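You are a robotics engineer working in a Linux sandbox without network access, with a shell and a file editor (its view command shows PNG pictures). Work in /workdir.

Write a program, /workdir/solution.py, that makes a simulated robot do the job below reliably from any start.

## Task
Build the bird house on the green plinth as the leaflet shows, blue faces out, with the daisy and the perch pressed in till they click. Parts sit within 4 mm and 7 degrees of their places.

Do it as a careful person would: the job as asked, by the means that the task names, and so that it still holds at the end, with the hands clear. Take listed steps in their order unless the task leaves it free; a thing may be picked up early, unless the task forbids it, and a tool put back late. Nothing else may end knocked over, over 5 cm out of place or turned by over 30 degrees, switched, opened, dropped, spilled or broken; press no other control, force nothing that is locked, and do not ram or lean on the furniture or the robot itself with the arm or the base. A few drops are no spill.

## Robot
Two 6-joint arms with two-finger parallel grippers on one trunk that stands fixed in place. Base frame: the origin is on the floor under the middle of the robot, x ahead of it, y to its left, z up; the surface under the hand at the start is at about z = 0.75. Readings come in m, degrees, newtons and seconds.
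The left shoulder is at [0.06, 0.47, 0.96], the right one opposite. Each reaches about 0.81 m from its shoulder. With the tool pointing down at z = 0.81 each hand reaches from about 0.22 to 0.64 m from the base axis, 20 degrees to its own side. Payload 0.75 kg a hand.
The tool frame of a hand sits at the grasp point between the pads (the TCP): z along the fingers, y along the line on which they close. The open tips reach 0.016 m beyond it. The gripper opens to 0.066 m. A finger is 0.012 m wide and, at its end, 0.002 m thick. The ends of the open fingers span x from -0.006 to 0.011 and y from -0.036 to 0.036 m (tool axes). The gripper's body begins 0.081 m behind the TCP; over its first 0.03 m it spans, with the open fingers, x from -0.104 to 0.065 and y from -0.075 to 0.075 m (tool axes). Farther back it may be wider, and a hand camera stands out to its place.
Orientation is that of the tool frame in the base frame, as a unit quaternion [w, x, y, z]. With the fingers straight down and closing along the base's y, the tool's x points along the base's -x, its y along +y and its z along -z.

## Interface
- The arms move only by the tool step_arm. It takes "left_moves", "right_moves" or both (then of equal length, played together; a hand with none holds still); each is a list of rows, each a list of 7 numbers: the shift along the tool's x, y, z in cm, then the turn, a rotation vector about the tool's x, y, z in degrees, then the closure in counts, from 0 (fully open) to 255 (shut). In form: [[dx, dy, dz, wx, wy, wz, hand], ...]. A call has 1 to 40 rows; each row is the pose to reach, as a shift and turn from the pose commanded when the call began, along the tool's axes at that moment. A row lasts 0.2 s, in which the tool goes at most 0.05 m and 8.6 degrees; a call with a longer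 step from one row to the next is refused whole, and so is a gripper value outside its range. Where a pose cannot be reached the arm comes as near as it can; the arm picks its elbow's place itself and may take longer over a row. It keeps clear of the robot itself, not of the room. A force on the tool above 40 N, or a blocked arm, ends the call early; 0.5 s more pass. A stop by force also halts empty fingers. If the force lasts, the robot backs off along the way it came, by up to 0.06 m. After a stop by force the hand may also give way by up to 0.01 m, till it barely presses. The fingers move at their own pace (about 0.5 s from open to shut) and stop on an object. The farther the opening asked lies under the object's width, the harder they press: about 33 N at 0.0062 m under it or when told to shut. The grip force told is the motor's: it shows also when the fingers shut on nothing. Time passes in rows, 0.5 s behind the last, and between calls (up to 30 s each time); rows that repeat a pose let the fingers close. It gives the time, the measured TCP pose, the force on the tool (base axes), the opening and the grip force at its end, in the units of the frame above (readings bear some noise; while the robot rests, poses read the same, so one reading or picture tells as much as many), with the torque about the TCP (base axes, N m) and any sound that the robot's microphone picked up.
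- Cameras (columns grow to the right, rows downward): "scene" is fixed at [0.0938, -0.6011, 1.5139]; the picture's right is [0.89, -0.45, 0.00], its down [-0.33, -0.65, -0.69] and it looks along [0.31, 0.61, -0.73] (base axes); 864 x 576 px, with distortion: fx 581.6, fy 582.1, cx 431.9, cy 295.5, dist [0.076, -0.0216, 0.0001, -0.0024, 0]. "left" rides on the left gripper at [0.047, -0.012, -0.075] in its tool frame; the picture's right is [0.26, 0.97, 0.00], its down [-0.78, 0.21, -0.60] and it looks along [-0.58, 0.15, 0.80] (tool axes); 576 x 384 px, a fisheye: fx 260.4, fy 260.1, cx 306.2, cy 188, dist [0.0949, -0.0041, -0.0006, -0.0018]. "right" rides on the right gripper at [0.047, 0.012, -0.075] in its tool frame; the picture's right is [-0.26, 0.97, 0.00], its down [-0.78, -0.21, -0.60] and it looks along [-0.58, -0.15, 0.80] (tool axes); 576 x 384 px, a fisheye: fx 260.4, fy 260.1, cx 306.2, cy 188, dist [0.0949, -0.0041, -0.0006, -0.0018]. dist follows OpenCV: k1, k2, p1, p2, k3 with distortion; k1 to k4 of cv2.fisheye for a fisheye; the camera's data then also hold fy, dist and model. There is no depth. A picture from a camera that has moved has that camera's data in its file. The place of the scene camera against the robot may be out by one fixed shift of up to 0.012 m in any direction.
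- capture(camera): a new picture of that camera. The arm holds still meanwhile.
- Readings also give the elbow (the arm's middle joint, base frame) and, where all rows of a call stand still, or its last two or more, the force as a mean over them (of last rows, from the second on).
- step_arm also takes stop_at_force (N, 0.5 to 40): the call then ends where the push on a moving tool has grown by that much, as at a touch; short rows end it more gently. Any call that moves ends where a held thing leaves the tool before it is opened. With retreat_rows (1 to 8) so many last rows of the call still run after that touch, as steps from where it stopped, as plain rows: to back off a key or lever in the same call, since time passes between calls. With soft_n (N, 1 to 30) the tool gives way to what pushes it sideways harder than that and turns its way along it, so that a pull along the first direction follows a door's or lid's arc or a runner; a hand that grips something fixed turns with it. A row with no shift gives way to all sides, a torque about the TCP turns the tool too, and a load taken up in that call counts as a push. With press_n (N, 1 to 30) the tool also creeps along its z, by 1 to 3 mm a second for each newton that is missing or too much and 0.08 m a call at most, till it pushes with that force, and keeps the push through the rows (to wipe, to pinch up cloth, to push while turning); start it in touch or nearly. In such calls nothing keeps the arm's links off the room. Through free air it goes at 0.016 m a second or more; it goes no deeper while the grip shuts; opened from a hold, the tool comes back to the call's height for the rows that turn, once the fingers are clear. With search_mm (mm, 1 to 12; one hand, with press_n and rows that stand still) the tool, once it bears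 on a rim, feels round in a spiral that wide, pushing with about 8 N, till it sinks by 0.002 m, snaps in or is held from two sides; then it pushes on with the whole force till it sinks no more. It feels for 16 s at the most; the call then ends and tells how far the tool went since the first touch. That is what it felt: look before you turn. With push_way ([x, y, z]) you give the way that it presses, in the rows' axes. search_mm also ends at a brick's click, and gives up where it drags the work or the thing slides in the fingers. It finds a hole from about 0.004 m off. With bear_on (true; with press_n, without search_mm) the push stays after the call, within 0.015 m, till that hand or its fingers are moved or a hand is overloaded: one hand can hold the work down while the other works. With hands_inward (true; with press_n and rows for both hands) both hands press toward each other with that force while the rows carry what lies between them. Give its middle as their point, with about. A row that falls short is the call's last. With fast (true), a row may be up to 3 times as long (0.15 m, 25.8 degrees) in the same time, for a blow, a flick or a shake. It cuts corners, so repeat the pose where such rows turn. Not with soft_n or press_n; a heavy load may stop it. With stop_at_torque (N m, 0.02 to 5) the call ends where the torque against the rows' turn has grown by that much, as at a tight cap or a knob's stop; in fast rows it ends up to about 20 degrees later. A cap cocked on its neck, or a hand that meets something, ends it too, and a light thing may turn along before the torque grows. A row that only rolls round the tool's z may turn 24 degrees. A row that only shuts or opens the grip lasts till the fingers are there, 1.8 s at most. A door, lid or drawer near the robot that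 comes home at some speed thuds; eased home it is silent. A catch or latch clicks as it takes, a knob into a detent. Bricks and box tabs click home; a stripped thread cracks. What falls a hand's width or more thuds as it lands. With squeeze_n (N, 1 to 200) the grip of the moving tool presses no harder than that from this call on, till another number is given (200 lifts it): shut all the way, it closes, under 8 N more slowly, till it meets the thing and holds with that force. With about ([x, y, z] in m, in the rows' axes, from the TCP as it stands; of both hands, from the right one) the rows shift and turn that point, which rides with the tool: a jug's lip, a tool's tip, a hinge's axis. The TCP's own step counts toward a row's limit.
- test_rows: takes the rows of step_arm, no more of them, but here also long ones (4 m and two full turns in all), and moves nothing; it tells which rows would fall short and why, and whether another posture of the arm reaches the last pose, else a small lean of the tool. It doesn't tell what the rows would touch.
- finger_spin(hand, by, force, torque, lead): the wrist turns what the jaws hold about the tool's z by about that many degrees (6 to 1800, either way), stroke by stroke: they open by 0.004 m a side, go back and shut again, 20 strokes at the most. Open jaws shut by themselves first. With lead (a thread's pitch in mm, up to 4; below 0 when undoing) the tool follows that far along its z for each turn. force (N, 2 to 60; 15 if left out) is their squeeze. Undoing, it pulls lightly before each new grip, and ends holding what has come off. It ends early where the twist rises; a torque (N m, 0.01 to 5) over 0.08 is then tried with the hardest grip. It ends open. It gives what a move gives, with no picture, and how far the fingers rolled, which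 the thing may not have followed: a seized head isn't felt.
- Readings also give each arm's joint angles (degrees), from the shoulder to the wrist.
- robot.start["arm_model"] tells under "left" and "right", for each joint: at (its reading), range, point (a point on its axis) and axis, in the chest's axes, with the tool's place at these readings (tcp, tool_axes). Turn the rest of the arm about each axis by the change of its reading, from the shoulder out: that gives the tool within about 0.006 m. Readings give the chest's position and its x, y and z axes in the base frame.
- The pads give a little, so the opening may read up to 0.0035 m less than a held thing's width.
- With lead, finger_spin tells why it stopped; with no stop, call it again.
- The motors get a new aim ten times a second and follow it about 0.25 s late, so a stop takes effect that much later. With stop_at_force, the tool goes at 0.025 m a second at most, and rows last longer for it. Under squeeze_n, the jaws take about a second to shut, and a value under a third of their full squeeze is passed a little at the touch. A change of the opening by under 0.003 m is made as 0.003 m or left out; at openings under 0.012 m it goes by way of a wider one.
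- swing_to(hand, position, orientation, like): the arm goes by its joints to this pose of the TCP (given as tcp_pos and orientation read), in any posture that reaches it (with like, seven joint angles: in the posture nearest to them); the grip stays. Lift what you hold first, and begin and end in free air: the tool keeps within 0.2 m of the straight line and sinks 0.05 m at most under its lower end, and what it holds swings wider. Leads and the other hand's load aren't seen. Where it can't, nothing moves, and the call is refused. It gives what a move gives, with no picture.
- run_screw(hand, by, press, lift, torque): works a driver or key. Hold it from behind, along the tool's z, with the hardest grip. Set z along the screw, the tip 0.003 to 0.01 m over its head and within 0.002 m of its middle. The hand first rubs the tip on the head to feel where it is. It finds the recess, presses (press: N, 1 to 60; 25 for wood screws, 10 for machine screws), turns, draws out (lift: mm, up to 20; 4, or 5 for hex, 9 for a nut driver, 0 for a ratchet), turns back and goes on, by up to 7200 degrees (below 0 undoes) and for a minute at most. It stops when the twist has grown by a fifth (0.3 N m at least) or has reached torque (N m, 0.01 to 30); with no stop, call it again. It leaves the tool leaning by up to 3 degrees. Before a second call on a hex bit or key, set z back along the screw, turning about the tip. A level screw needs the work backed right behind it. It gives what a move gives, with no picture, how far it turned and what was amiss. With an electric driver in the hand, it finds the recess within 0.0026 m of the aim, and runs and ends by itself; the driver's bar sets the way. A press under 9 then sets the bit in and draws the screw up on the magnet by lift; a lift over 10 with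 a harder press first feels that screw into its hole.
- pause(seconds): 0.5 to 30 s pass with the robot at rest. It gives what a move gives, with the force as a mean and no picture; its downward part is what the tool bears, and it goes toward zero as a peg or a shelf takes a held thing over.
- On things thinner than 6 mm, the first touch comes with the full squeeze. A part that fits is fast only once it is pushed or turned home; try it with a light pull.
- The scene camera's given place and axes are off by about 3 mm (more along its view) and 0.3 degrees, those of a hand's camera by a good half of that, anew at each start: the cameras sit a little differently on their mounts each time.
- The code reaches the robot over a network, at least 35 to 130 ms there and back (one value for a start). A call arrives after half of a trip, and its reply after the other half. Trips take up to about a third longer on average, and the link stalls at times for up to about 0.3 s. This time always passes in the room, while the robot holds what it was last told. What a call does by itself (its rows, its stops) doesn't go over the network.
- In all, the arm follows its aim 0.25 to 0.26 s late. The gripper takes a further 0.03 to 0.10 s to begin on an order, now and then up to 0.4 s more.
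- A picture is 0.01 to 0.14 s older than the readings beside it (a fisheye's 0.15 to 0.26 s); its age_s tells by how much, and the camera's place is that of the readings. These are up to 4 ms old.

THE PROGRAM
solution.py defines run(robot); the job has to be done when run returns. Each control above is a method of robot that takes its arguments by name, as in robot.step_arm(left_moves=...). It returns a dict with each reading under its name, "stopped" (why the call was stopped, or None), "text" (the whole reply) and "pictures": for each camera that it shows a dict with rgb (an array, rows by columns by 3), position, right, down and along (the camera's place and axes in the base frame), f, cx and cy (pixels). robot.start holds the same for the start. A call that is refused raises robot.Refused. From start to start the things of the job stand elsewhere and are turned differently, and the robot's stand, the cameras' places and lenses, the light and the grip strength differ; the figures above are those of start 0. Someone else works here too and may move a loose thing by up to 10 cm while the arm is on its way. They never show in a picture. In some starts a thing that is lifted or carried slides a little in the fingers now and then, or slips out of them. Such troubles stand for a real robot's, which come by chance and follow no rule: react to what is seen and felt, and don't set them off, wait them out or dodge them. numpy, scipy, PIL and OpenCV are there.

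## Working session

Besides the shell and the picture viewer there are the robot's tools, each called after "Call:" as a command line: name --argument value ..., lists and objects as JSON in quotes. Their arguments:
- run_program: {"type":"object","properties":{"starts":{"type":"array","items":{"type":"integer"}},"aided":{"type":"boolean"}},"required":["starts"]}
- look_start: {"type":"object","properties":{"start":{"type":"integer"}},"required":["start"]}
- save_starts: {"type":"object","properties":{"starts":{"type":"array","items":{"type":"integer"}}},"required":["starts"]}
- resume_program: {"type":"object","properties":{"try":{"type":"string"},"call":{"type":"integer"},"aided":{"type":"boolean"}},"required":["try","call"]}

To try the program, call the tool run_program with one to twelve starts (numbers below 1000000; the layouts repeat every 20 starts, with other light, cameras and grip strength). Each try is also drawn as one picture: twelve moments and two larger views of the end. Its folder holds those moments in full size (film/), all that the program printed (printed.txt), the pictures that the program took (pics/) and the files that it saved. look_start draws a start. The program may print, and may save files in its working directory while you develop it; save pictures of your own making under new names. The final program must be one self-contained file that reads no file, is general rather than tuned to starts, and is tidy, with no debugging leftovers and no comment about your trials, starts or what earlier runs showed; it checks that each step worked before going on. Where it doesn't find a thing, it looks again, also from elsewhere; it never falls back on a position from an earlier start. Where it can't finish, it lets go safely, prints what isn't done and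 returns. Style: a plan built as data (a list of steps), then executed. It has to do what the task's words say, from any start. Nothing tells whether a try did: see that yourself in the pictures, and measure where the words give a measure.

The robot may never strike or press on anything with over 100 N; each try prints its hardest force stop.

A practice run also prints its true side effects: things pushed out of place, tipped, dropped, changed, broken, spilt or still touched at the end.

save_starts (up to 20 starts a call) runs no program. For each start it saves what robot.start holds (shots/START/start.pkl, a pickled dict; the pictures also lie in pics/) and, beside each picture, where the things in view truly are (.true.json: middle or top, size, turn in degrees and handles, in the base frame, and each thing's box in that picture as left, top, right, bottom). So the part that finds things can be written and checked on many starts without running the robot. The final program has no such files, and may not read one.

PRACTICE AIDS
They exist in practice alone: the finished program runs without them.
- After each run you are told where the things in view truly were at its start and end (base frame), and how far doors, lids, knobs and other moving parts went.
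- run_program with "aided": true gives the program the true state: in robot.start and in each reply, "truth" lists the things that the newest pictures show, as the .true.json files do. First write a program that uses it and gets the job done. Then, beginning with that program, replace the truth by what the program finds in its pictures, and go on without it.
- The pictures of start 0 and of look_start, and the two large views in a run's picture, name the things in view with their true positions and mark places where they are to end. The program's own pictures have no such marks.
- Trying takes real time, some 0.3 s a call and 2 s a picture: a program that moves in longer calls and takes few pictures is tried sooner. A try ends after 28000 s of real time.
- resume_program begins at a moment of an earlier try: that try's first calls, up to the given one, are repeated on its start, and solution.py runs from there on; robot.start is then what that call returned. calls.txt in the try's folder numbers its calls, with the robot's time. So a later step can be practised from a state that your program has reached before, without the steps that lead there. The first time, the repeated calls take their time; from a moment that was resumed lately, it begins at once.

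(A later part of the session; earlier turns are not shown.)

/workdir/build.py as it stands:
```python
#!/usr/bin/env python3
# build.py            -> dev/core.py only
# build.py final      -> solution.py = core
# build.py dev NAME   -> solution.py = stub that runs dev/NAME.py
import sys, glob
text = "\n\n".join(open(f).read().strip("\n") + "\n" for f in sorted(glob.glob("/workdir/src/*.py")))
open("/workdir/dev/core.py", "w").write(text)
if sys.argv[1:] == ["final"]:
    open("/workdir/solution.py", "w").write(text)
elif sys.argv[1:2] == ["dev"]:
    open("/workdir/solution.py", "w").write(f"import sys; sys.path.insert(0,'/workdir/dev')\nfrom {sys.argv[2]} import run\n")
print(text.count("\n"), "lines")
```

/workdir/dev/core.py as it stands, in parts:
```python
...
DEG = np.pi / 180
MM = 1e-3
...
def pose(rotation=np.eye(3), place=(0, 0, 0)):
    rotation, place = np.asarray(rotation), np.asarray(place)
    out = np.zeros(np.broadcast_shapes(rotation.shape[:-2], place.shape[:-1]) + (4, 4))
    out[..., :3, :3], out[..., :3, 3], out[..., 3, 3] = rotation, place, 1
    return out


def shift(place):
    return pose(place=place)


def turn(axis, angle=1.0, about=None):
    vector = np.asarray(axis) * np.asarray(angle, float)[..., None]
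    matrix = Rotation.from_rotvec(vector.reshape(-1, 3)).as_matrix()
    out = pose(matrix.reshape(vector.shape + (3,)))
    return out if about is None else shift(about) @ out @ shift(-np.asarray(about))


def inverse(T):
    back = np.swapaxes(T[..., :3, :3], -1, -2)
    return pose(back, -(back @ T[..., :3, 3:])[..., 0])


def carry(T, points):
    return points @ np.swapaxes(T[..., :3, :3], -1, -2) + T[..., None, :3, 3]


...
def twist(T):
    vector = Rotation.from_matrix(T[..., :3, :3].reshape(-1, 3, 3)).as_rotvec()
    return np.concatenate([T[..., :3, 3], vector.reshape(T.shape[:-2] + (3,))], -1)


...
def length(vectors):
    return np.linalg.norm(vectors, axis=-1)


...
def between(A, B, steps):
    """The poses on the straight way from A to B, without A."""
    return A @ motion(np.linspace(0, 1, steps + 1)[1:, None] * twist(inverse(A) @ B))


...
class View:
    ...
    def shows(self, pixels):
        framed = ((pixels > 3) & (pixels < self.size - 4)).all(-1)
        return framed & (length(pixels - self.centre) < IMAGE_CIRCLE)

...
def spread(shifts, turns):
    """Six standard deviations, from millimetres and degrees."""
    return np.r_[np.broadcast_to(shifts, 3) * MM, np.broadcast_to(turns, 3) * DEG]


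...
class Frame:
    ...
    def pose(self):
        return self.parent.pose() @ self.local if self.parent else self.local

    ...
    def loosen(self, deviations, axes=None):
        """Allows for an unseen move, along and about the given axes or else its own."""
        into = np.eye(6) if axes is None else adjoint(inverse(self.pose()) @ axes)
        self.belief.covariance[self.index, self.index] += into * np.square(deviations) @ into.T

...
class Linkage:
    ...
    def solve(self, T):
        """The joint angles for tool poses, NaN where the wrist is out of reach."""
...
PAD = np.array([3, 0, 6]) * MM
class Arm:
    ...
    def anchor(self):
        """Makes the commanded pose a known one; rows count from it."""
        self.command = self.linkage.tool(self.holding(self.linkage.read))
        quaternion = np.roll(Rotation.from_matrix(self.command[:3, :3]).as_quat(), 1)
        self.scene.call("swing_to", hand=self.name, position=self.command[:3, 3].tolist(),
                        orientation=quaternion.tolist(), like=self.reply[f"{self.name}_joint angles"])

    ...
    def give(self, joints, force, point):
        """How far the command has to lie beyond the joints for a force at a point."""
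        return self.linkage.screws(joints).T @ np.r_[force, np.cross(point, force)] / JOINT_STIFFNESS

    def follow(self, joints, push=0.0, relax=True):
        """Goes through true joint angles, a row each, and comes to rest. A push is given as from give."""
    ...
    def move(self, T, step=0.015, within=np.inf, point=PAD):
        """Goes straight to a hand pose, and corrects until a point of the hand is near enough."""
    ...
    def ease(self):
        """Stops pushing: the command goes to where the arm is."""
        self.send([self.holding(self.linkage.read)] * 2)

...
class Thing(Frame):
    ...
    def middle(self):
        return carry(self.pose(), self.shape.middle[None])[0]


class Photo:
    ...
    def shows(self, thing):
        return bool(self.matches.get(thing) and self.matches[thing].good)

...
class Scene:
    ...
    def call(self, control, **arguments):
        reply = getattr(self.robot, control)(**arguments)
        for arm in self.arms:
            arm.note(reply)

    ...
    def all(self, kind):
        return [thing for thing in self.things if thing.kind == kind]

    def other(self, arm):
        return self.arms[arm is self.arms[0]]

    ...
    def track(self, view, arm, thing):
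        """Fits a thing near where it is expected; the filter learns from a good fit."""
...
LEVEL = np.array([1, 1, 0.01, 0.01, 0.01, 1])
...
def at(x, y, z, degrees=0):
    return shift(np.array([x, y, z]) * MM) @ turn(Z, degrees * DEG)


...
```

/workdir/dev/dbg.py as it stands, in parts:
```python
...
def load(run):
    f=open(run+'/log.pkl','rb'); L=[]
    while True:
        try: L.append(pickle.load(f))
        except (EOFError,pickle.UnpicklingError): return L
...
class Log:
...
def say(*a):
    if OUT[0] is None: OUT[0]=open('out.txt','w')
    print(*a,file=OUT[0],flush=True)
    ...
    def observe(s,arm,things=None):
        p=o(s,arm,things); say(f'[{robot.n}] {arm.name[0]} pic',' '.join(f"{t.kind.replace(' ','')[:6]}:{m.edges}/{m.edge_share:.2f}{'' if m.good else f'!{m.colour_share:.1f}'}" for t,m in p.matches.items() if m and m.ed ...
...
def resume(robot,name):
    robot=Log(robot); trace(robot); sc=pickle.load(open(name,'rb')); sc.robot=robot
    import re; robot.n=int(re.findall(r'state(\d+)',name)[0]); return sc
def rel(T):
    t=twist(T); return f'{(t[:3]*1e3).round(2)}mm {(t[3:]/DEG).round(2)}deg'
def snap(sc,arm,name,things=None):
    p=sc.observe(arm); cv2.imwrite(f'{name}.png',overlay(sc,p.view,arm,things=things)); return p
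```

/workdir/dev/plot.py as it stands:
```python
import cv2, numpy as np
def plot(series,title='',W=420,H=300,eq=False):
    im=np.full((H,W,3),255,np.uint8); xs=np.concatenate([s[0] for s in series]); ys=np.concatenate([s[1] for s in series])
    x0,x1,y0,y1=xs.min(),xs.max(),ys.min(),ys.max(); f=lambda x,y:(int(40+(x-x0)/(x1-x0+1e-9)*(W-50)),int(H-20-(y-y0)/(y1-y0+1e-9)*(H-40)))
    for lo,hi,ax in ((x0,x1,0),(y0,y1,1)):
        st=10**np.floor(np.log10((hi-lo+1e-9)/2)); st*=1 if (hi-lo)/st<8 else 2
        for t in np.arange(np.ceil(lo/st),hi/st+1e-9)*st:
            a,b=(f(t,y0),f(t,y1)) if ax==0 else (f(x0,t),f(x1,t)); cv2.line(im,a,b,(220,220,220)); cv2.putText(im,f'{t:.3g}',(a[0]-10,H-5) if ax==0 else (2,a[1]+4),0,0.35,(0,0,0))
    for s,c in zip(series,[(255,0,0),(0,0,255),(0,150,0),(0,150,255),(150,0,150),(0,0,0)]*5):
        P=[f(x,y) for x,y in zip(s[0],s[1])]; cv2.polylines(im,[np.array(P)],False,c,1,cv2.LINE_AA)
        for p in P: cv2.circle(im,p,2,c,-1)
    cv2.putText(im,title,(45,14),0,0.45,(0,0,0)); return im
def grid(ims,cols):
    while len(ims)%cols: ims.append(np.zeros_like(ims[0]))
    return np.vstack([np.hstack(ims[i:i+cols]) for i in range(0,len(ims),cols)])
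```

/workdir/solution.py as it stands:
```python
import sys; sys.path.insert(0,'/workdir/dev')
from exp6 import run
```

View /workdir/tmp/a.png

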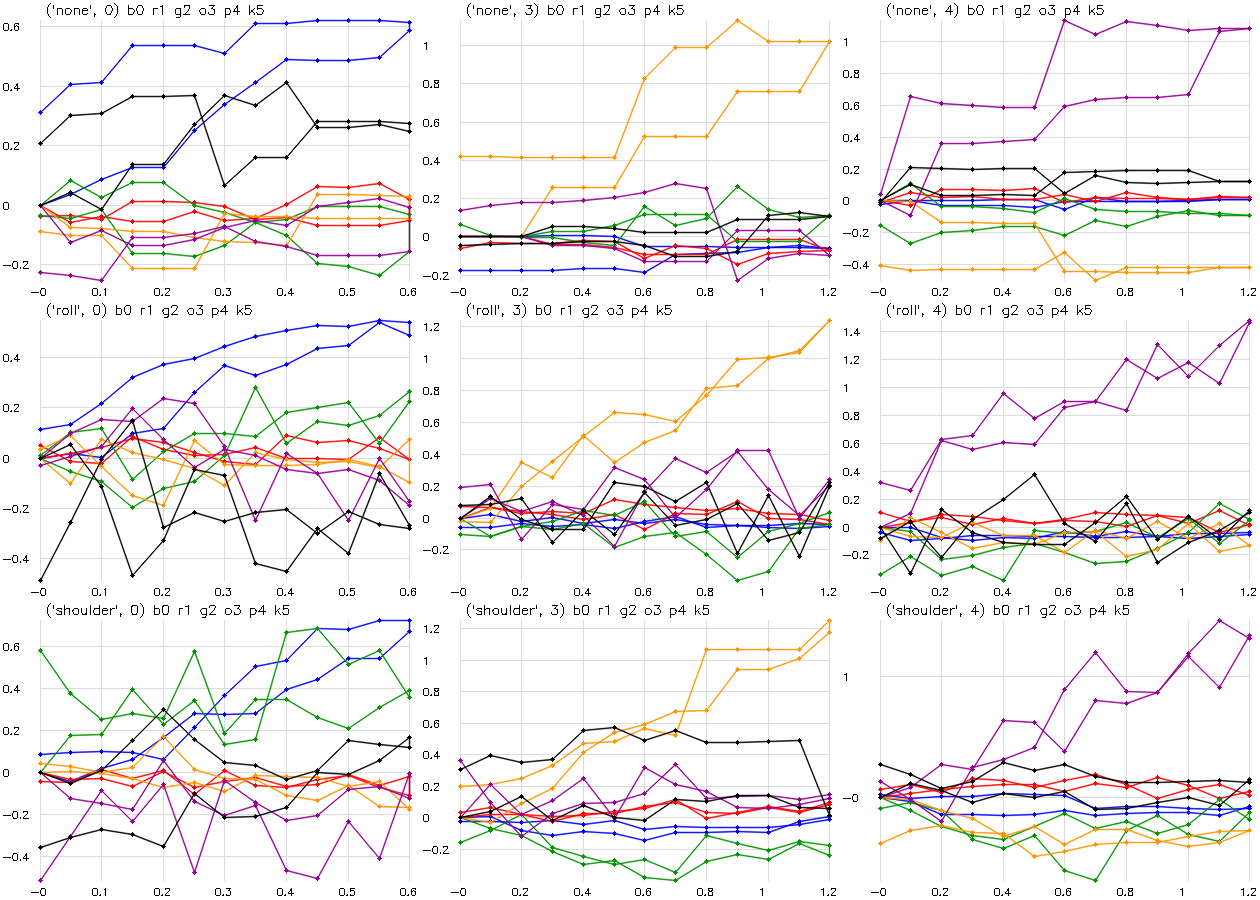

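```bash
cd /workdir; cat > tmp/q7.py <<'EOF'
import sys,re; sys.path.insert(0,'dev')
from dbg import *
from plot import *
L=load('runs/022_start0'); sc=pickle.load(open('runs/020_start0/state111.pkl','rb')); l,r=sc.arms; K=l.linkage
def rd(r,n='left'): return pose(Rotation.from_quat(np.roll(r[n+'_orientation'],-1)).as_matrix(),r[n+'_tcp_pos'])
R=[x[2] for x in L[3:]]
for x in R[26:44]: print(x['left_tcp_pos'],x['left_orientation'],x['left_joint angles'],x['left_elbow'],x['right_tcp_pos'],x['right_elbow'])
J=np.array([np.delete(x['left_joint angles'],2) for x in R]); Q=np.array([K.solve(rd(x))/DEG for x in R]); E=np.array([x['left_elbow'] for x in R])-K.shoulder
print('solve - joints: mean',(Q-J).mean(0),'sd',(Q-J).std(0))
w=np.arctan2(E[:,1],E[:,0])/DEG; s=(np.arctan2(np.hypot(E[:,0],E[:,1]),E[:,2])-np.arctan2(.05955,.3))/DEG
print('elbow-derived - joints', (w+J[:,0]).std(),(s-J[:,1]).std(),' - solve',(w-Q[:,0]).std(),(s-Q[:,1]).std(), length(E).std())
ims=[]
for b in range(9):
    sl=slice(26*b,26*b+26); d=np.r_[np.arange(0,1.3,.1),np.arange(1.2,-.05,-.1)]
    ims.append(plot([(d,(J[sl,i]-J[sl][0,i])*(-1 if i==0 else 1)) for i in range(6)],f'joint readings {b}'))
cv2.imwrite('tmp/a.png',grid(ims,3))
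EOF
python3 tmp/q7.py
```

```text
[0.4812, 0.1152, 0.9078] [-0.002, 0.987, 0.117, 0.109] [43.6, 37.2, 0.0, 64.4, -10.3, 70.8, -120.2] [0.226, 0.3121, 1.163] [0.5075, -0.001, 0.8922] [0.2831, -0.3218, 1.108]
[0.4812, 0.1152, 0.9078] [-0.002, 0.987, 0.117, 0.109] [43.6, 37.2, 0.0, 64.4, -10.3, 70.8, -120.2] [0.226, 0.3121, 1.163] [0.5075, -0.001, 0.8922] [0.2831, -0.3218, 1.108]
[0.4812, 0.1152, 0.9078] [-0.002, 0.987, 0.117, 0.109] [43.6, 37.2, 0.0, 64.4, -10.3, 70.8, -120.2] [0.226, 0.3121, 1.163] [0.5075, -0.001, 0.8922] [0.2831, -0.3218, 1.108]
[0.4819, 0.1158, 0.9082] [-0.003, 0.987, 0.116, 0.111] [43.6, 37.2, 0.0, 64.4, -10.6, 70.8, -120.2] [0.226, 0.3121, 1.163] [0.5075, -0.001, 0.8922] [0.2831, -0.3218, 1.108]
[0.4819, 0.1158, 0.9082] [-0.003, 0.987, 0.116, 0.111] [43.6, 37.2, 0.0, 64.4, -10.6, 70.8, -120.2] [0.226, 0.3121, 1.163] [0.5075, -0.001, 0.8922] [0.2831, -0.3218, 1.108]
[0.4818, 0.1158, 0.9082] [-0.003, 0.987, 0.116, 0.111] [43.6, 37.2, 0.0, 64.4, -10.6, 70.8, -120.2] [0.2249, 0.3118, 1.163] [0.5075, -0.001, 0.8922] [0.2831, -0.3218, 1.108]
[0.4821, 0.116, 0.9084] [-0.004, 0.987, 0.115, 0.113] [43.7, 37.2, 0.0, 64.4, -10.9, 70.8, -120.1] [0.2249, 0.3118, 1.163] [0.5075, -0.001, 0.8922] [0.2831, -0.3218, 1.108]
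[0.4821, 0.116, 0.9084] [-0.004, 0.987, 0.115, 0.113] [43.7, 37.2, 0.0, 64.4, -10.9, 70.8, -120.1] [0.2249, 0.3118, 1.163] [0.5075, -0.001, 0.8922] [0.2831, -0.3218, 1.108]
[0.4821, 0.116, 0.9084] [-0.004, 0.987, 0.115, 0.113] [43.7, 37.2, 0.0, 64.4, -10.9, 70.8, -120.1] [0.2249, 0.3118, 1.163] [0.5075, -0.001, 0.8922] [0.2831, -0.3218, 1.108]
[0.4826, 0.1165, 0.9085] [-0.006, 0.987, 0.114, 0.114] [43.7, 37.2, 0.0, 64.4, -11.2, 70.8, -120.1] [0.2249, 0.3118, 1.163] [0.5075, -0.001, 0.8922] [0.2831, -0.3218, 1.108]
[0.4826, 0.1165, 0.9085] [-0.006, 0.987, 0.114, 0.114] [43.7, 37.2, 0.0, 64.4, -11.2, 70.8, -120.1] [0.2249, 0.3118, 1.163] [0.5075, -0.001, 0.8922] [0.2831, -0.3218, 1.108]
[0.4826, 0.1165, 0.9085] [-0.006, 0.987, 0.114, 0.114] [43.7, 37.2, 0.0, 64.4, -11.2, 70.8, -120.1] [0.2249, 0.3118, 1.163] [0.5075, -0.001, 0.8922] [0.2831, -0.3218, 1.108]
[0.4831, 0.1171, 0.9085] [-0.007, 0.987, 0.113, 0.116] [43.7, 37.2, 0.0, 64.4, -11.4, 70.8, -120.1] [0.2249, 0.3118, 1.163] [0.5075, -0.001, 0.8922] [0.2831, -0.3218, 1.108]
[0.4831, 0.1171, 0.9085] [-0.007, 0.987, 0.113, 0.116] [43.7, 37.2, 0.0, 64.4, -11.4, 70.8, -120.1] [0.2249, 0.3118, 1.163] [0.5075, -0.001, 0.8922] [0.2831, -0.3218, 1.108]
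[0.4832, 0.1172, 0.9086] [-0.007, 0.987, 0.113, 0.116] [43.7, 37.2, 0.0, 64.4, -11.4, 70.8, -120.1] [0.2249, 0.3118, 1.163] [0.5075, -0.001, 0.8922] [0.2831, -0.3218, 1.108]
[0.4831, 0.1172, 0.9085] [-0.007, 0.987, 0.113, 0.116] [43.7, 37.1, 0.0, 64.4, -11.5, 70.8, -120.1] [0.2249, 0.3118, 1.163] [0.5075, -0.001, 0.8923] [0.2831, -0.3218, 1.108]
[0.4831, 0.1173, 0.9085] [-0.007, 0.987, 0.114, 0.117] [43.7, 37.1, 0.0, 64.4, -11.5, 70.8, -120.1] [0.2249, 0.3118, 1.163] [0.5075, -0.001, 0.8923] [0.2831, -0.3218, 1.108]
[0.4821, 0.1177, 0.9083] [-0.009, 0.987, 0.115, 0.114] [43.7, 37.1, 0.0, 64.4, -11.3, 71.1, -120.1] [0.2249, 0.3118, 1.163] [0.5075, -0.001, 0.8923] [0.2831, -0.3218, 1.108]
solve - joints: mean [-87.37  -0.    -0.04  21.05   0.04 240.51] sd [0.38 0.05 0.08 0.75 0.08 0.38]
elbow-derived - joints 0.06756281525525039 0.05107999059657983  - solve 0.06611306992656062 0.05885043462685429 0.0002122339329036964
```

View /workdir/tmp/a.png

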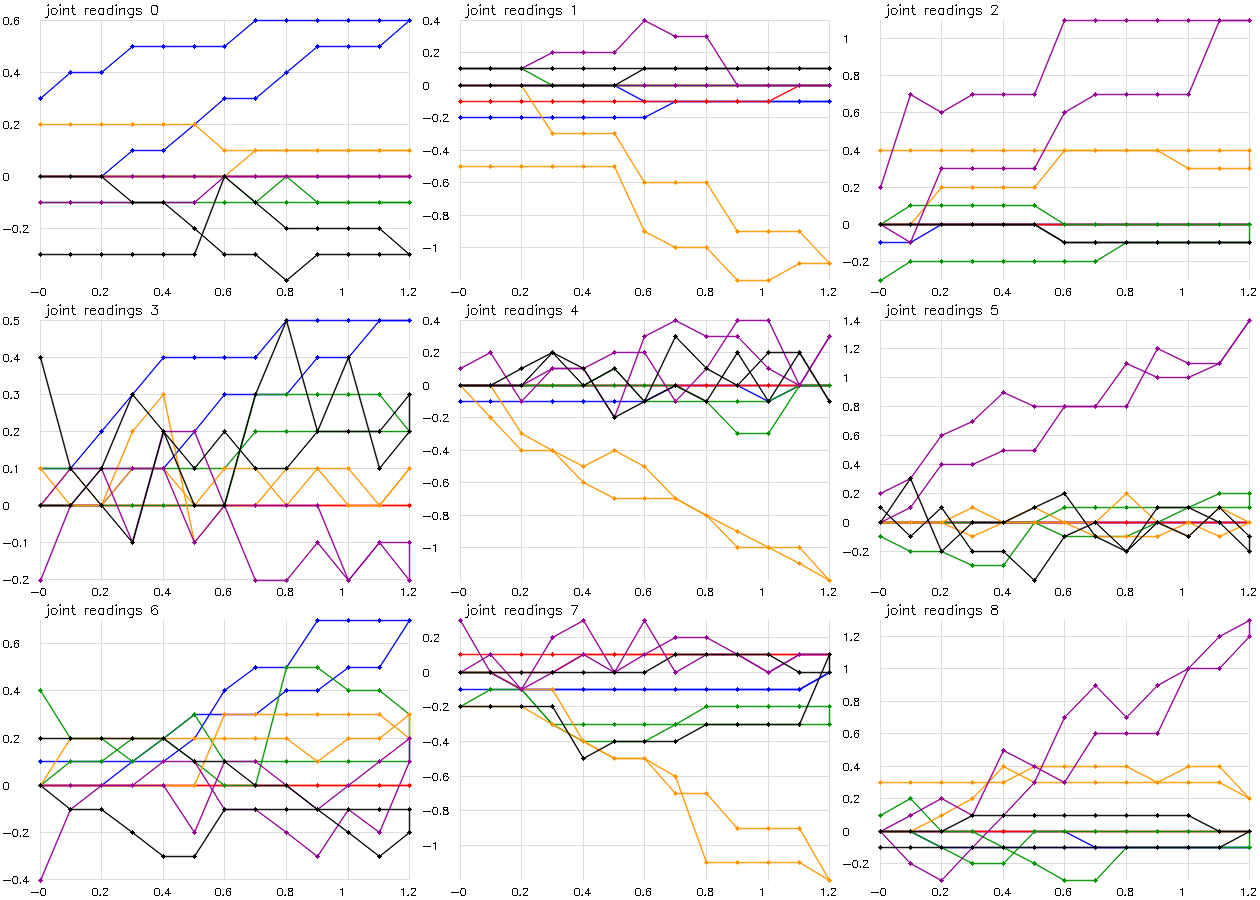

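```bash
cd /workdir; cat > dev/exp7.py <<'EOF'
from dbg import *
def run(robot):
    sc=resume(robot,'/workdir/runs/020_start0/state111.pkl'); robot=sc.robot
    arm,o=sc.arms; part=arm.load; pl=sc.all('plinth')[0]; seat=at(-50,65,6,-90)
    def now(): return rel(inverse(pl.pose()@seat)@part.pose())
    def goal(x,y,z): return pl.pose()@seat@at(x,y,z)@inverse(part.local)
    for x,y in [(0,0),(1.5,0),(-1.5,0),(0,1.5),(0,-1.5),(1,1),(-1,1),(1,-1)]:
        arm.move(goal(x,y,22.5),.005,within=1*MM,point=part.local[:3,3]); a=now()
        sc.call('step_arm',left_moves=[[0,0,0,0,0,0,255]]*3,press_n=8,search_mm=5,push_way=(-part.local[:3,2]).tolist())
        say(robot.n,(x,y),a,'->',now(),arm.reply['left_ft_force'],arm.reply['stopped'],[l for l in arm.reply['text'].split('\n') if not l.startswith(('left_','right_','chest','clock'))], arm.reply['clock'])
        part.loosen(spread(.5,.5)); pl.loosen(spread(.5,.3)*LEVEL); sc.observe(o); sc.observe(arm); say('   seen',now(),pl.middle()*1e3)
        arm.anchor() if 0 else None
        arm.command=arm.reading
        arm.move(goal(*(twist(inverse(pl.pose()@seat)@part.pose())[:2]*1e3),30),.004)
        arm.anchor()
EOF
./build.py dev exp7
```

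```text
1589 lines
```

Call:
resume_program --try "020_start0" --call 111 --aided true

```text
start 0: the program ran to its end; ended at 504 s after 86 calls; force stops 0; side effects: house post2 is still touched; picture: runs/023_start0/film.png
truly, at the start (base frame, m): bird house plinth middle [0.429, 0.044, 0.763], turned -77.0 degrees; grooved post middle [0.388, 0.292, 0.82], turned -84.0 degrees; grooved post middle [0.467, 0.3, 0.82], turned 6.0 degrees; grooved post middle [0.394, 0.227, 0.82], turned -84.0 degrees; grooved post middle [0.474, 0.236, 0.82], turned -174.0 degrees; side wall middle [0.343, 0.408, 0.81], turned -84.0 degrees; side wall middle [0.391, 0.413, 0.81], turned -84.0 degrees; drilled gable middle [0.442, 0.418, 0.841], turned -84.0 degrees; plain gable middle [0.487, 0.423, 0.841], turned -84.0 degrees; picket fence middle [0.438, -0.333, 0.792], turned -90.0 degrees; picket fence middle [0.491, -0.333, 0.792], turned -90.0 degrees; pitched roof middle [0.452, -0.173, 0.809], turned -90.0 degrees; daisy ring middle [0.364, -0.285, 0.767], turned -90.0 degrees; perch peg middle [0.351, -0.373, 0.767], turned 79.0 degrees; parts board middle [0.432, -0.233, 0.761], turned -90.0 degrees; leaflet middle [0.65, -0.19, 0.883], turned -90.0 degrees
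truly, at the end (base frame, m): bird house plinth middle [0.429, 0.043, 0.763], turned -77.0 degrees; grooved post middle [0.388, 0.292, 0.82], turned -84.0 degrees; grooved post middle [0.467, 0.3, 0.82], turned 6.0 degrees; grooved post middle [0.469, 0.105, 0.866], turned -168.0 degrees; grooved post middle [0.474, 0.236, 0.82], turned -174.0 degrees; side wall middle [0.343, 0.408, 0.81], turned -84.0 degrees; side wall middle [0.391, 0.413, 0.81], turned -84.0 degrees; drilled gable middle [0.442, 0.418, 0.841], turned -84.0 degrees; plain gable middle [0.487, 0.423, 0.841], turned -84.0 degrees; picket fence middle [0.438, -0.333, 0.792], turned -90.0 degrees; picket fence middle [0.491, -0.333, 0.792], turned -90.0 degrees; pitched roof middle [0.452, -0.173, 0.809], turned -90.0 degrees; daisy ring middle [0.364, -0.285, 0.767], turned -90.0 degrees; perch peg middle [0.351, -0.373, 0.767], turned 79.0 degrees; paper snip middle [0.55, 0.139, 0.75], its own corners [[0.548, 0.14, 0.75], [0.55, 0.137, 0.75], [0.553, 0.138, 0.75], [0.551, 0.142, 0.75]], 100% lying open; leaflet middle [0.65, -0.19, 0.883], turned -90.0 degrees
```

```bash
cd /workdir; grep -v pic runs/023*/out.txt | cut -c1-420
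```

```text
115 (0, 0) [-0.41 -0.15 22.39]mm [ 0.1  -0.01 -0.09]deg -> [ 6.66  3.   17.13]mm [1.61 1.52 1.68]deg [7.2, -6.6, 9.8] None ["left joints allow a turn about the tool's z of: [60.0, -290.0]", 'the left tool went since the first touch: [-0.0099, -0.002, -0.0031]'] 273.3
   seen [ 6.71  2.24 16.67]mm [1.55 1.54 1.92]deg [431.09  41.19 761.47]
127 (1.5, 0) [ 1.4   0.16 21.69]mm [ 0.1  -0.09  0.02]deg -> [-7.77  6.91 13.6 ]mm [ 1.63  0.81 -0.84]deg [-8.6, 5.5, 10.1] None ["left joints allow a turn about the tool's z of: [50.0, -290.0]", 'the left tool went since the first touch: [0.0061, 0.0004, -0.0033]'] 305.3
   seen [-9.45  5.82 13.55]mm [ 1.65  0.74 -0.7 ]deg [431.04  41.26 761.47]
139 (-1.5, 0) [-0.96 -1.12 24.01]mm [-0.09 -0.21 -0.01]deg -> [0.79 5.54 8.87]mm [1.82 1.68 1.05]deg [10.0, -4.0, 9.0] None ["left joints allow a turn about the tool's z of: [60.0, -290.0]", 'the left tool went since the first touch: [-0.005, -0.0014, -0.0044]'] 338.3
   seen [0.28 5.76 9.03]mm [1.81 1.66 1.61]deg [431.12  41.02 761.46]
151 (0, 1.5) [-0.73  1.53 24.01]mm [0.19 0.22 0.02]deg -> [0.03 6.38 5.33]mm [ 1.92  0.92 -0.77]deg [-6.1, 4.4, 9.5] None ["left joints allow a turn about the tool's z of: [50.0, -290.0]", 'the left tool went since the first touch: [-0.0035, 0.0005, -0.0038]'] 371.6
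   seen [-1.11  5.85  5.24]mm [ 1.9   1.13 -0.16]deg [431.17  40.9  761.46]
160 (0, -1.5) [ 0.37 -1.16 22.22]mm [ 0.   -0.12 -0.2 ]deg -> [0.12 4.39 3.14]mm [ 2.38  1.27 -0.89]deg [-6.0, 2.0, 9.3] None ["left joints allow a turn about the tool's z of: [50.0, -290.0]", 'the left tool went since the first touch: [-0.0043, 0.0016, -0.003]'] 400.8
   seen [-0.76  3.44  2.75]mm [ 2.32  1.43 -0.4 ]deg [431.39  40.89 761.48]
168 (1, 1) [ 0.22  0.83 22.89]mm [-0.04  0.06 -0.07]deg -> [4.88 7.89 0.22]mm [ 2.51  1.5  -0.72]deg [2.9, -4.7, 11.0] None ["left joints allow a turn about the tool's z of: [50.0, -290.0]", 'the left tool went since the first touch: [-0.008, -0.001, -0.0032]'] 429.0
   seen [4.31 6.84 0.04]mm [ 2.4   1.52 -0.69]deg [431.42  40.78 761.51]
180 (-1, 1) [-1.75  1.42 21.37]mm [ 0.03  0.27 -0.1 ]deg -> [ 1.3   6.85 -2.95]mm [ 2.37  1.87 -0.02]deg [10.0, -8.1, 8.3] None ["left joints allow a turn about the tool's z of: [50.0, -290.0]", 'the left tool went since the first touch: [-0.0069, -0.0003, -0.0034]'] 462.7
   seen [-0.26  6.02 -3.36]mm [ 2.53  2.25 -0.16]deg [431.37  40.74 761.53]
191 (1, -1) [ 1.38 -0.37 21.87]mm [ 0.14 -0.16  0.09]deg -> [ 6.94  4.75 -5.68]mm [ 2.46  1.77 -0.56]deg [8.3, -7.0, 9.8] None ["left joints allow a turn about the tool's z of: [50.0, -290.0]", 'the left tool went since the first touch: [-0.0089, -0.001, -0.0024]'] 495.9
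   seen [ 6.57  4.   -5.94]mm [ 2.42  1.67 -0.37]deg [431.25  40.62 761.56]
```

```bash
cd /workdir
cat > dev/exp8.py <<'EOF'
from dbg import *
def press(arm,poses,forces,point,relax=False):
    joints=arm.linkage.solve(np.array(poses)@inverse(arm.load.local))
    push=[arm.give(q,f,carry(T,point[None])[0]) for q,f,T in zip(joints,forces*np.ones((len(poses),3)),poses)]
    arm.follow(joints,np.array(push),relax)
def run(robot):
    sc=resume(robot,'/workdir/runs/020_start0/state111.pkl'); robot=sc.robot
    arm,o=sc.arms; part=arm.load; pl=sc.all('plinth')[0]; seat=at(-50,65,6,-90)
    for sx,sy,th,side in [(1,1,10,1),(-1,1,10,1),(-1,-1,10,1),(1,-1,10,1),(1,1,7,.5),(-1,1,7,.5),(-1,-1,7,.5),(1,-1,7,.5)]:
        S=pl.pose()@seat; s=np.array([sx,sy,0.]); c=s*.011; axis=np.cross(Z,s)
        def T(inset,z,tilt): return S@shift(-s*inset*MM+z*MM*Z)@turn(axis,tilt*DEG,c)
        def now():
            M=inverse(S)@part.pose(); return f'{((carry(M,c[None])[0]-c)*1e3).round(1)} {(twist(M)[3:]/DEG).round(1)}'
        F=lambda lateral,down: S[:3,:3]@(s*lateral-down*Z)
        arm.move(T(4,25,th)@inverse(part.local),.005,within=1.5*MM,point=carry(part.local,c[None])[0]); say(robot.n,(sx,sy,th,side),'hover',now())
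        d=20-18*np.tan(th*DEG)
        press(arm,between(part.pose(),T(4,d,th),3),F(0,3),c); say('  down',now())
        press(arm,between(T(4,d,th),T(0,d-1,th),3),F(side,3),c); say('  side',now())
        press(arm,between(T(0,d-1,th),T(0,15,0),8),F(side,3),c); say('  up  ',now())
        press(arm,between(T(0,15,0),T(0,0,0),4),F(0,5),c); say('  home',now(),arm.reply['left_ft_force'])
        arm.ease(); b=part.local.copy(); p0=pl.pose()
        part.loosen(spread(1,1)); pl.loosen(spread(1,.5)*LEVEL); sc.observe(arm); snap(sc,o,f'o{robot.n}'); say('  seen',now(),'slip',rel(inverse(b)@part.local),'plinth',rel(inverse(p0)@pl.pose()))
        arm.move(shift(.03*Z)@arm.hand.pose(),.005)
EOF
./build.py dev exp8
```

```text
1589 lines
```

Call:
resume_program --try "020_start0" --call 111 --aided true

```text
start 0: the program ran to its end; ended at 419 s after 105 calls; force stops 0; side effects: house post2 is still touched; picture: runs/024_start0/film.png
truly, at the start (base frame, m): bird house plinth middle [0.429, 0.044, 0.763], turned -77.0 degrees; grooved post middle [0.388, 0.292, 0.82], turned -84.0 degrees; grooved post middle [0.467, 0.3, 0.82], turned 6.0 degrees; grooved post middle [0.394, 0.227, 0.82], turned -84.0 degrees; grooved post middle [0.474, 0.236, 0.82], turned -174.0 degrees; side wall middle [0.343, 0.408, 0.81], turned -84.0 degrees; side wall middle [0.391, 0.413, 0.81], turned -84.0 degrees; drilled gable middle [0.442, 0.418, 0.841], turned -84.0 degrees; plain gable middle [0.487, 0.423, 0.841], turned -84.0 degrees; picket fence middle [0.438, -0.333, 0.792], turned -90.0 degrees; picket fence middle [0.491, -0.333, 0.792], turned -90.0 degrees; pitched roof middle [0.452, -0.173, 0.809], turned -90.0 degrees; daisy ring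 middle [0.364, -0.285, 0.767], turned -90.0 degrees; perch peg middle [0.351, -0.373, 0.767], turned 79.0 degrees; parts board middle [0.432, -0.233, 0.761], turned -90.0 degrees; leaflet middle [0.65, -0.19, 0.883], turned -90.0 degrees
truly, at the end (base frame, m): bird house plinth middle [0.427, 0.052, 0.763], turned -75.0 degrees; grooved post middle [0.388, 0.292, 0.82], turned -84.0 degrees; grooved post middle [0.467, 0.3, 0.82], turned 6.0 degrees; grooved post middle [0.477, 0.119, 0.849], turned -164.0 degrees; grooved post middle [0.474, 0.236, 0.82], turned -174.0 degrees; side wall middle [0.343, 0.408, 0.81], turned -84.0 degrees; side wall middle [0.391, 0.413, 0.81], turned -84.0 degrees; drilled gable middle [0.442, 0.418, 0.841], turned -84.0 degrees; plain gable middle [0.487, 0.423, 0.841], turned -84.0 degrees; picket fence middle [0.438, -0.333, 0.792], turned -90.0 degrees; picket fence middle [0.491, -0.333, 0.792], turned -90.0 degrees; pitched roof middle [0.452, -0.173, 0.809], turned -90.0 degrees; daisy ring middle [0.364, -0.285, 0.767], turned -90.0 degrees; perch peg middle [0.351, -0.373, 0.767], turned 79.0 degrees; leaflet middle [0.65, -0.19, 0.883], turned -90.0 degrees; parts board middle [0.423, 0.336, 0.765], turned -84.0 degrees
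```

```bash
cd /workdir; grep -v pic runs/024*/out.txt | cut -c1-220
```

```text
113 (1, 1, 10, 1) hover [-3.9 -3.5 25.9] [-10.   10.2  -0.1]
  down [-0.9 -1.7 13.2] [-9.5  9.4  0.4]
  side [ 1.8 -1.3 12.9] [-9.2  8.2  0.9]
  up   [4.4 0.5 7.8] [ 0.  -1.5  0.4]
  home [ 1.2  0.1 -0. ] [-0.  -0.2 -0.1] [1.6, -1.7, 12.8]
  seen [-0.   1.2 -0.3] [-0.1  0.5 -0.2] slip [-0.63  0.53  0.1 ]mm [ 0.11  0.7  -0.26]deg plinth [ 0.01  0.13 -0.01]mm [-0.01  0.01 -0.14]deg
128 (-1, 1, 10, 1) hover [ 3.9 -4.  21.9] [-10.1  -9.9   0.2]
  down [ 6.4 -3.5 16.4] [ -9.9 -10.5   0. ]
  side [ 1.2 -0.  14.3] [-10.1 -10.3  -0.1]
  up   [-0.3  0.9 10.5] [ 0.6 -0.1 -0. ]
  home [ 3.4 -1.4 -0.3] [ 0.3 -0.8  0.4] [-0.8, -0.1, 9.9]
  seen [ 2.2 -1.2 -0.2] [0.5 0.1 0.7] slip [-1.25  0.28  0.04]mm [0.3  0.95 0.34]deg plinth [-0.67 -1.31 -0.02]mm [-0.    0.01  0.58]deg
140 (-1, -1, 10, 1) hover [ 4.3  4.5 24. ] [  9.9 -10.1  -0. ]
  down [ 6.   1.3 16.4] [  9.6 -10.2  -0.1]
  side [ 0.  -2.2 15.6] [ 9.2 -9.5 -0.4]
  up   [-4.1 -4.5 15.5] [-0.3  0.4  0.3]
  home [-1.8 -3.   4.3] [ 0.5 -0.5  0.7] [1.2, -0.1, 12.1]
  seen [ 0.3 -3.6  4.1] [ 0.2 -2.7  0.4] slip [ 2.25 -0.94  0.19]mm [-0.34 -2.18 -0.36]deg plinth [-1.9   0.23  0.04]mm [0.01 0.   0.54]deg
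151 (1, -1, 10, 1) hover [-4.1  2.6 25.3] [10.1  9.9  0.1]
  down [-1.6  2.9 17.6] [10.1  9.4  0.7]
  side [ 3.1 -2.3 16.2] [10.1  9.2  1. ]
  up   [ 3.2 -2.5 20.5] [-0.  -0.8  0.3]
  home [-6.3  1.2 18.1] [1.4 0.5 0.2] [-2.1, 4.3, 23.5]
  seen [-2.5  0.5 21.1] [ 0.1 -2.6  0.6] slip [ 3.78 -1.2   1.41]mm [-1.42 -2.99  0.25]deg plinth [3.44 1.26 0.03]mm [ 0.01 -0.    0.42]deg
164 (1, 1, 7, 0.5) hover [-3.  -4.1 25.6] [-7.   7.1 -0. ]
  down [-1.2 -3.2 18.9] [-6.5  6.5  0.2]
  side [-1.   1.  19.1] [-6.4  6.1  0.8]
  up   [ 2.5  4.2 19.9] [ 0.7 -0.3  0.2]
  home [-7.8  5.8 18.5] [1.7 1.  0.1] [0.0, 1.9, 23.1]
  seen [-8.7  6.7 18.4] [ 2.2  1.3 -0.2] slip [-0.02  0.   -0.02]mm [0. 0. 0.]deg plinth [ 0.2   0.22 -0.01]mm [ 0.   -0.   -0.01]deg
176 (-1, 1, 7, 0.5) hover [ 3.6 -3.8 24.1] [-7.1 -6.9 -0.2]
  down [ 6.4 -4.3 15.8] [-7.1 -7.5  0.1]
  side [ 1.4  1.4 15.8] [-6.9 -7.5 -0.1]
  up   [-1.5  2.4 17.6] [ 0.7 -0.  -0. ]
  home [-11.6   2.1  15. ] [1.6 0.7 0.9] [3.1, 0.8, 20.6]
  seen [-12.4   3.   15.3] [1.8 0.7 1.1] slip [-0.01  0.01 -0.04]mm [-0.  0.  0.]deg plinth [-0.25 -0.09  0.03]mm [ 0.   -0.    0.03]deg
191 (-1, -1, 7, 0.5) hover [ 4.3  3.8 25.2] [ 7.1 -7.   0. ]
  down [ 7.   2.2 18.3] [ 6.7 -7.2  0. ]
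  side [-3.2 -5.8 16.5] [ 6.4 -7.   0.3]
  up   [-1.9 -3.9 14.8] [-0.1 -0.3  0.9]
  home [-8.  -0.2 11.1] [1.2 0.  0.8] [5.5, -1.6, 13.9]
  seen [-7.8  2.5 10.7] [1.5 0.  1. ] slip [-0.02  0.1  -0.04]mm [ 0.01 -0.    0.01]deg plinth [-7.04  0.03  0.03]mm [ 0.   -0.   -0.08]deg
206 (1, -1, 7, 0.5) hover [-4.   2.9 25.1] [ 6.6  6.9 -0.1]
  down [ 1.6  0.9 12. ] [6.5 6.  0.5]
  side [ 4.7 -2.3 12.2] [6.7 6.1 0.9]
  up   [ 6.8 -2.4 10.9] [-0.5 -1.5  0.4]
  home [-3.2 -3.3  0.8] [ 0.2 -0.8  1.1] [2.3, -0.8, 8.5]
  seen [-2.7 -3.6  1. ] [-0.  -0.9  1.2] slip [-0.   -0.02 -0.02]mm [-0.01  0.    0.  ]deg plinth [-1.79  0.19 -0.  ]mm [ 0.01 -0.    0.1 ]deg
```

```bash
cd /workdir; cat >> dev/dbg.py <<'EOF'
def press(arm,poses,forces,point,relax=False):
    joints=arm.linkage.solve(np.array(poses)@inverse(arm.load.local))
    push=[arm.give(q,f,carry(T,point[None])[0]) for q,f,T in zip(joints,forces*np.ones((len(poses),3)),poses)]
    arm.follow(joints,np.array(push),relax)
def measure(sc,arm,extra=()):
    part=arm.load; pl=sc.all('plinth')[0]; o=sc.other(arm); b=part.local.copy(); p0=pl.pose(); notes=''
    def unsettle(t,k):
        if t is part: t.loosen(k*spread([1,.2,1],[.4,1.5,.4]),arm.hand.pose()@shift(PAD))
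        elif t is pl: t.loosen(k*spread(1.5,.7)*LEVEL)
        else: t.loosen(k*spread(.15,[.5,.5,.3]))
    for t in (pl,part,*extra): unsettle(t,1)
    for a in (o,arm):
        ph=sc.observe(a)
        for t in (pl,part,*extra):
            for k in (3,6):
                if ph.matches[t] and ph.matches[t].edges>25 and not(ph.shows(t) and ph.matches[t].edge_share>.7): unsettle(t,k); ph.matches[t]=sc.track(ph.view,a,t); notes+=f' retry {a.name[0]} {t.kind} {k} {ph.matches[t].edge_share:.2f}'
    d=twist(shift(-PAD)@part.local@inverse(b)@shift(PAD))
    return f'slip {(d[:3]*1e3).round(1)} {(d[3:]/DEG).round(1)} plinth {(twist(inverse(p0)@pl.pose())[[0,1,5]]*[1e3,1e3,57.3]).round(1)}'+notes
EOF
cat > dev/exp8.py <<'EOF'
from dbg import *
def run(robot):
    sc=resume(robot,'/workdir/runs/020_start0/state111.pkl'); robot=sc.robot
    arm,o=sc.arms; part=arm.load; pl=sc.all('plinth')[0]; seat=at(-50,65,6,-90); first=True
    for sx,sy,th,side in [(1,1,8,.6),(-1,1,8,.6),(-1,-1,8,.6),(1,-1,8,.6)]*2:
        S=pl.pose()@seat; s=np.array([sx,sy,0.]); c=s*.011; axis=np.cross(Z,s)
        def T(inset,z,tilt,yaw=0): return S@shift(-s*inset*MM+z*MM*Z)@turn(axis,tilt*DEG,c)@turn(Z,yaw*DEG)
        def state():
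            M=inverse(pl.pose()@seat)@part.pose(); return (carry(M,c[None])[0]-c)*1e3,twist(M)[3:]/DEG
        def now(): p,r=state(); return f'{p.round(1)} {r.round(1)} Fz {arm.reply["left_ft_force"][2]}'
        F=lambda lateral,down: S[:3,:3]@(s*lateral-down*Z)
        arm.move(T(3.5,24,th)@inverse(part.local),.005,within=1.5*MM,point=carry(part.local,c[None])[0]); say(robot.n,(sx,sy,th,side),'hover',now())
        d=20-18*np.tan(th*DEG)
        press(arm,between(part.pose(),T(3.5,d,th),3),F(0,1),c); say('  down',now())
        tilt=th
        for nxt in (th,th*.66,th*.33,0,0):
            z=state()[0][2]
            press(arm,[T(0,z-1,t,y) for t,y in zip(np.linspace(tilt,nxt,7)[1:],(2,2,-2,-2,1,0))],F(side,1),c); say(f'  {nxt:4.1f}',now()); tilt=nxt
        if state()[0][2]<16: press(arm,between(part.pose(),T(0,0,0),4),F(0,3),c); say('  home',now())
        arm.ease(); say('  seen',measure(sc,arm),now())
        if state()[0][2]<1 and first:
            first=False
            for f in (X,-X,Y,-Y):
                press(arm,[T(0,0,0)]*2,S[:3,:3]@(f*.7-2*Z),.075*Z); say('  lean',f,measure(sc,arm),now())
            arm.ease()
        arm.move(shift(.03*Z)@arm.hand.pose(),.005)
EOF
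./build.py dev exp8
```

```text
1589 lines
```

Call:
resume_program --try "020_start0" --call 111 --aided true

```text
start 0: the program ran to its end; ended at 495 s after 148 calls; force stops 0; side effects: house post2 is still touched; picture: runs/025_start0/film.png
truly, at the start (base frame, m): bird house plinth middle [0.429, 0.044, 0.763], turned -77.0 degrees; grooved post middle [0.388, 0.292, 0.82], turned -84.0 degrees; grooved post middle [0.467, 0.3, 0.82], turned 6.0 degrees; grooved post middle [0.394, 0.227, 0.82], turned -84.0 degrees; grooved post middle [0.474, 0.236, 0.82], turned -174.0 degrees; side wall middle [0.343, 0.408, 0.81], turned -84.0 degrees; side wall middle [0.391, 0.413, 0.81], turned -84.0 degrees; drilled gable middle [0.442, 0.418, 0.841], turned -84.0 degrees; plain gable middle [0.487, 0.423, 0.841], turned -84.0 degrees; picket fence middle [0.438, -0.333, 0.792], turned -90.0 degrees; picket fence middle [0.491, -0.333, 0.792], turned -90.0 degrees; pitched roof middle [0.452, -0.173, 0.809], turned -90.0 degrees; daisy ring middle [0.364, -0.285, 0.767], turned -90.0 degrees; perch peg middle [0.351, -0.373, 0.767], turned 79.0 degrees; parts board middle [0.432, -0.233, 0.761], turned -90.0 degrees; leaflet middle [0.65, -0.19, 0.883], turned -90.0 degrees
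truly, at the end (base frame, m): bird house plinth middle [0.426, 0.049, 0.763], turned -74.0 degrees; grooved post middle [0.388, 0.292, 0.82], turned -84.0 degrees; grooved post middle [0.467, 0.3, 0.82], turned 6.0 degrees; grooved post middle [0.475, 0.115, 0.838], turned -165.0 degrees; grooved post middle [0.474, 0.236, 0.82], turned -174.0 degrees; side wall middle [0.343, 0.408, 0.81], turned -84.0 degrees; side wall middle [0.391, 0.413, 0.81], turned -84.0 degrees; drilled gable middle [0.442, 0.418, 0.841], turned -84.0 degrees; plain gable middle [0.487, 0.423, 0.841], turned -84.0 degrees; picket fence middle [0.438, -0.333, 0.792], turned -90.0 degrees; picket fence middle [0.491, -0.333, 0.792], turned -90.0 degrees; pitched roof middle [0.452, -0.173, 0.809], turned -90.0 degrees; daisy ring middle [0.364, -0.285, 0.767], turned -90.0 degrees; perch peg middle [0.351, -0.373, 0.767], turned 79.0 degrees; paper snip middle [0.55, 0.139, 0.75], its own corners [[0.548, 0.14, 0.75], [0.55, 0.137, 0.75], [0.553, 0.138, 0.75], [0.551, 0.142, 0.75]], 100% lying open; leaflet middle [0.65, -0.19, 0.883], turned -90.0 degrees
```

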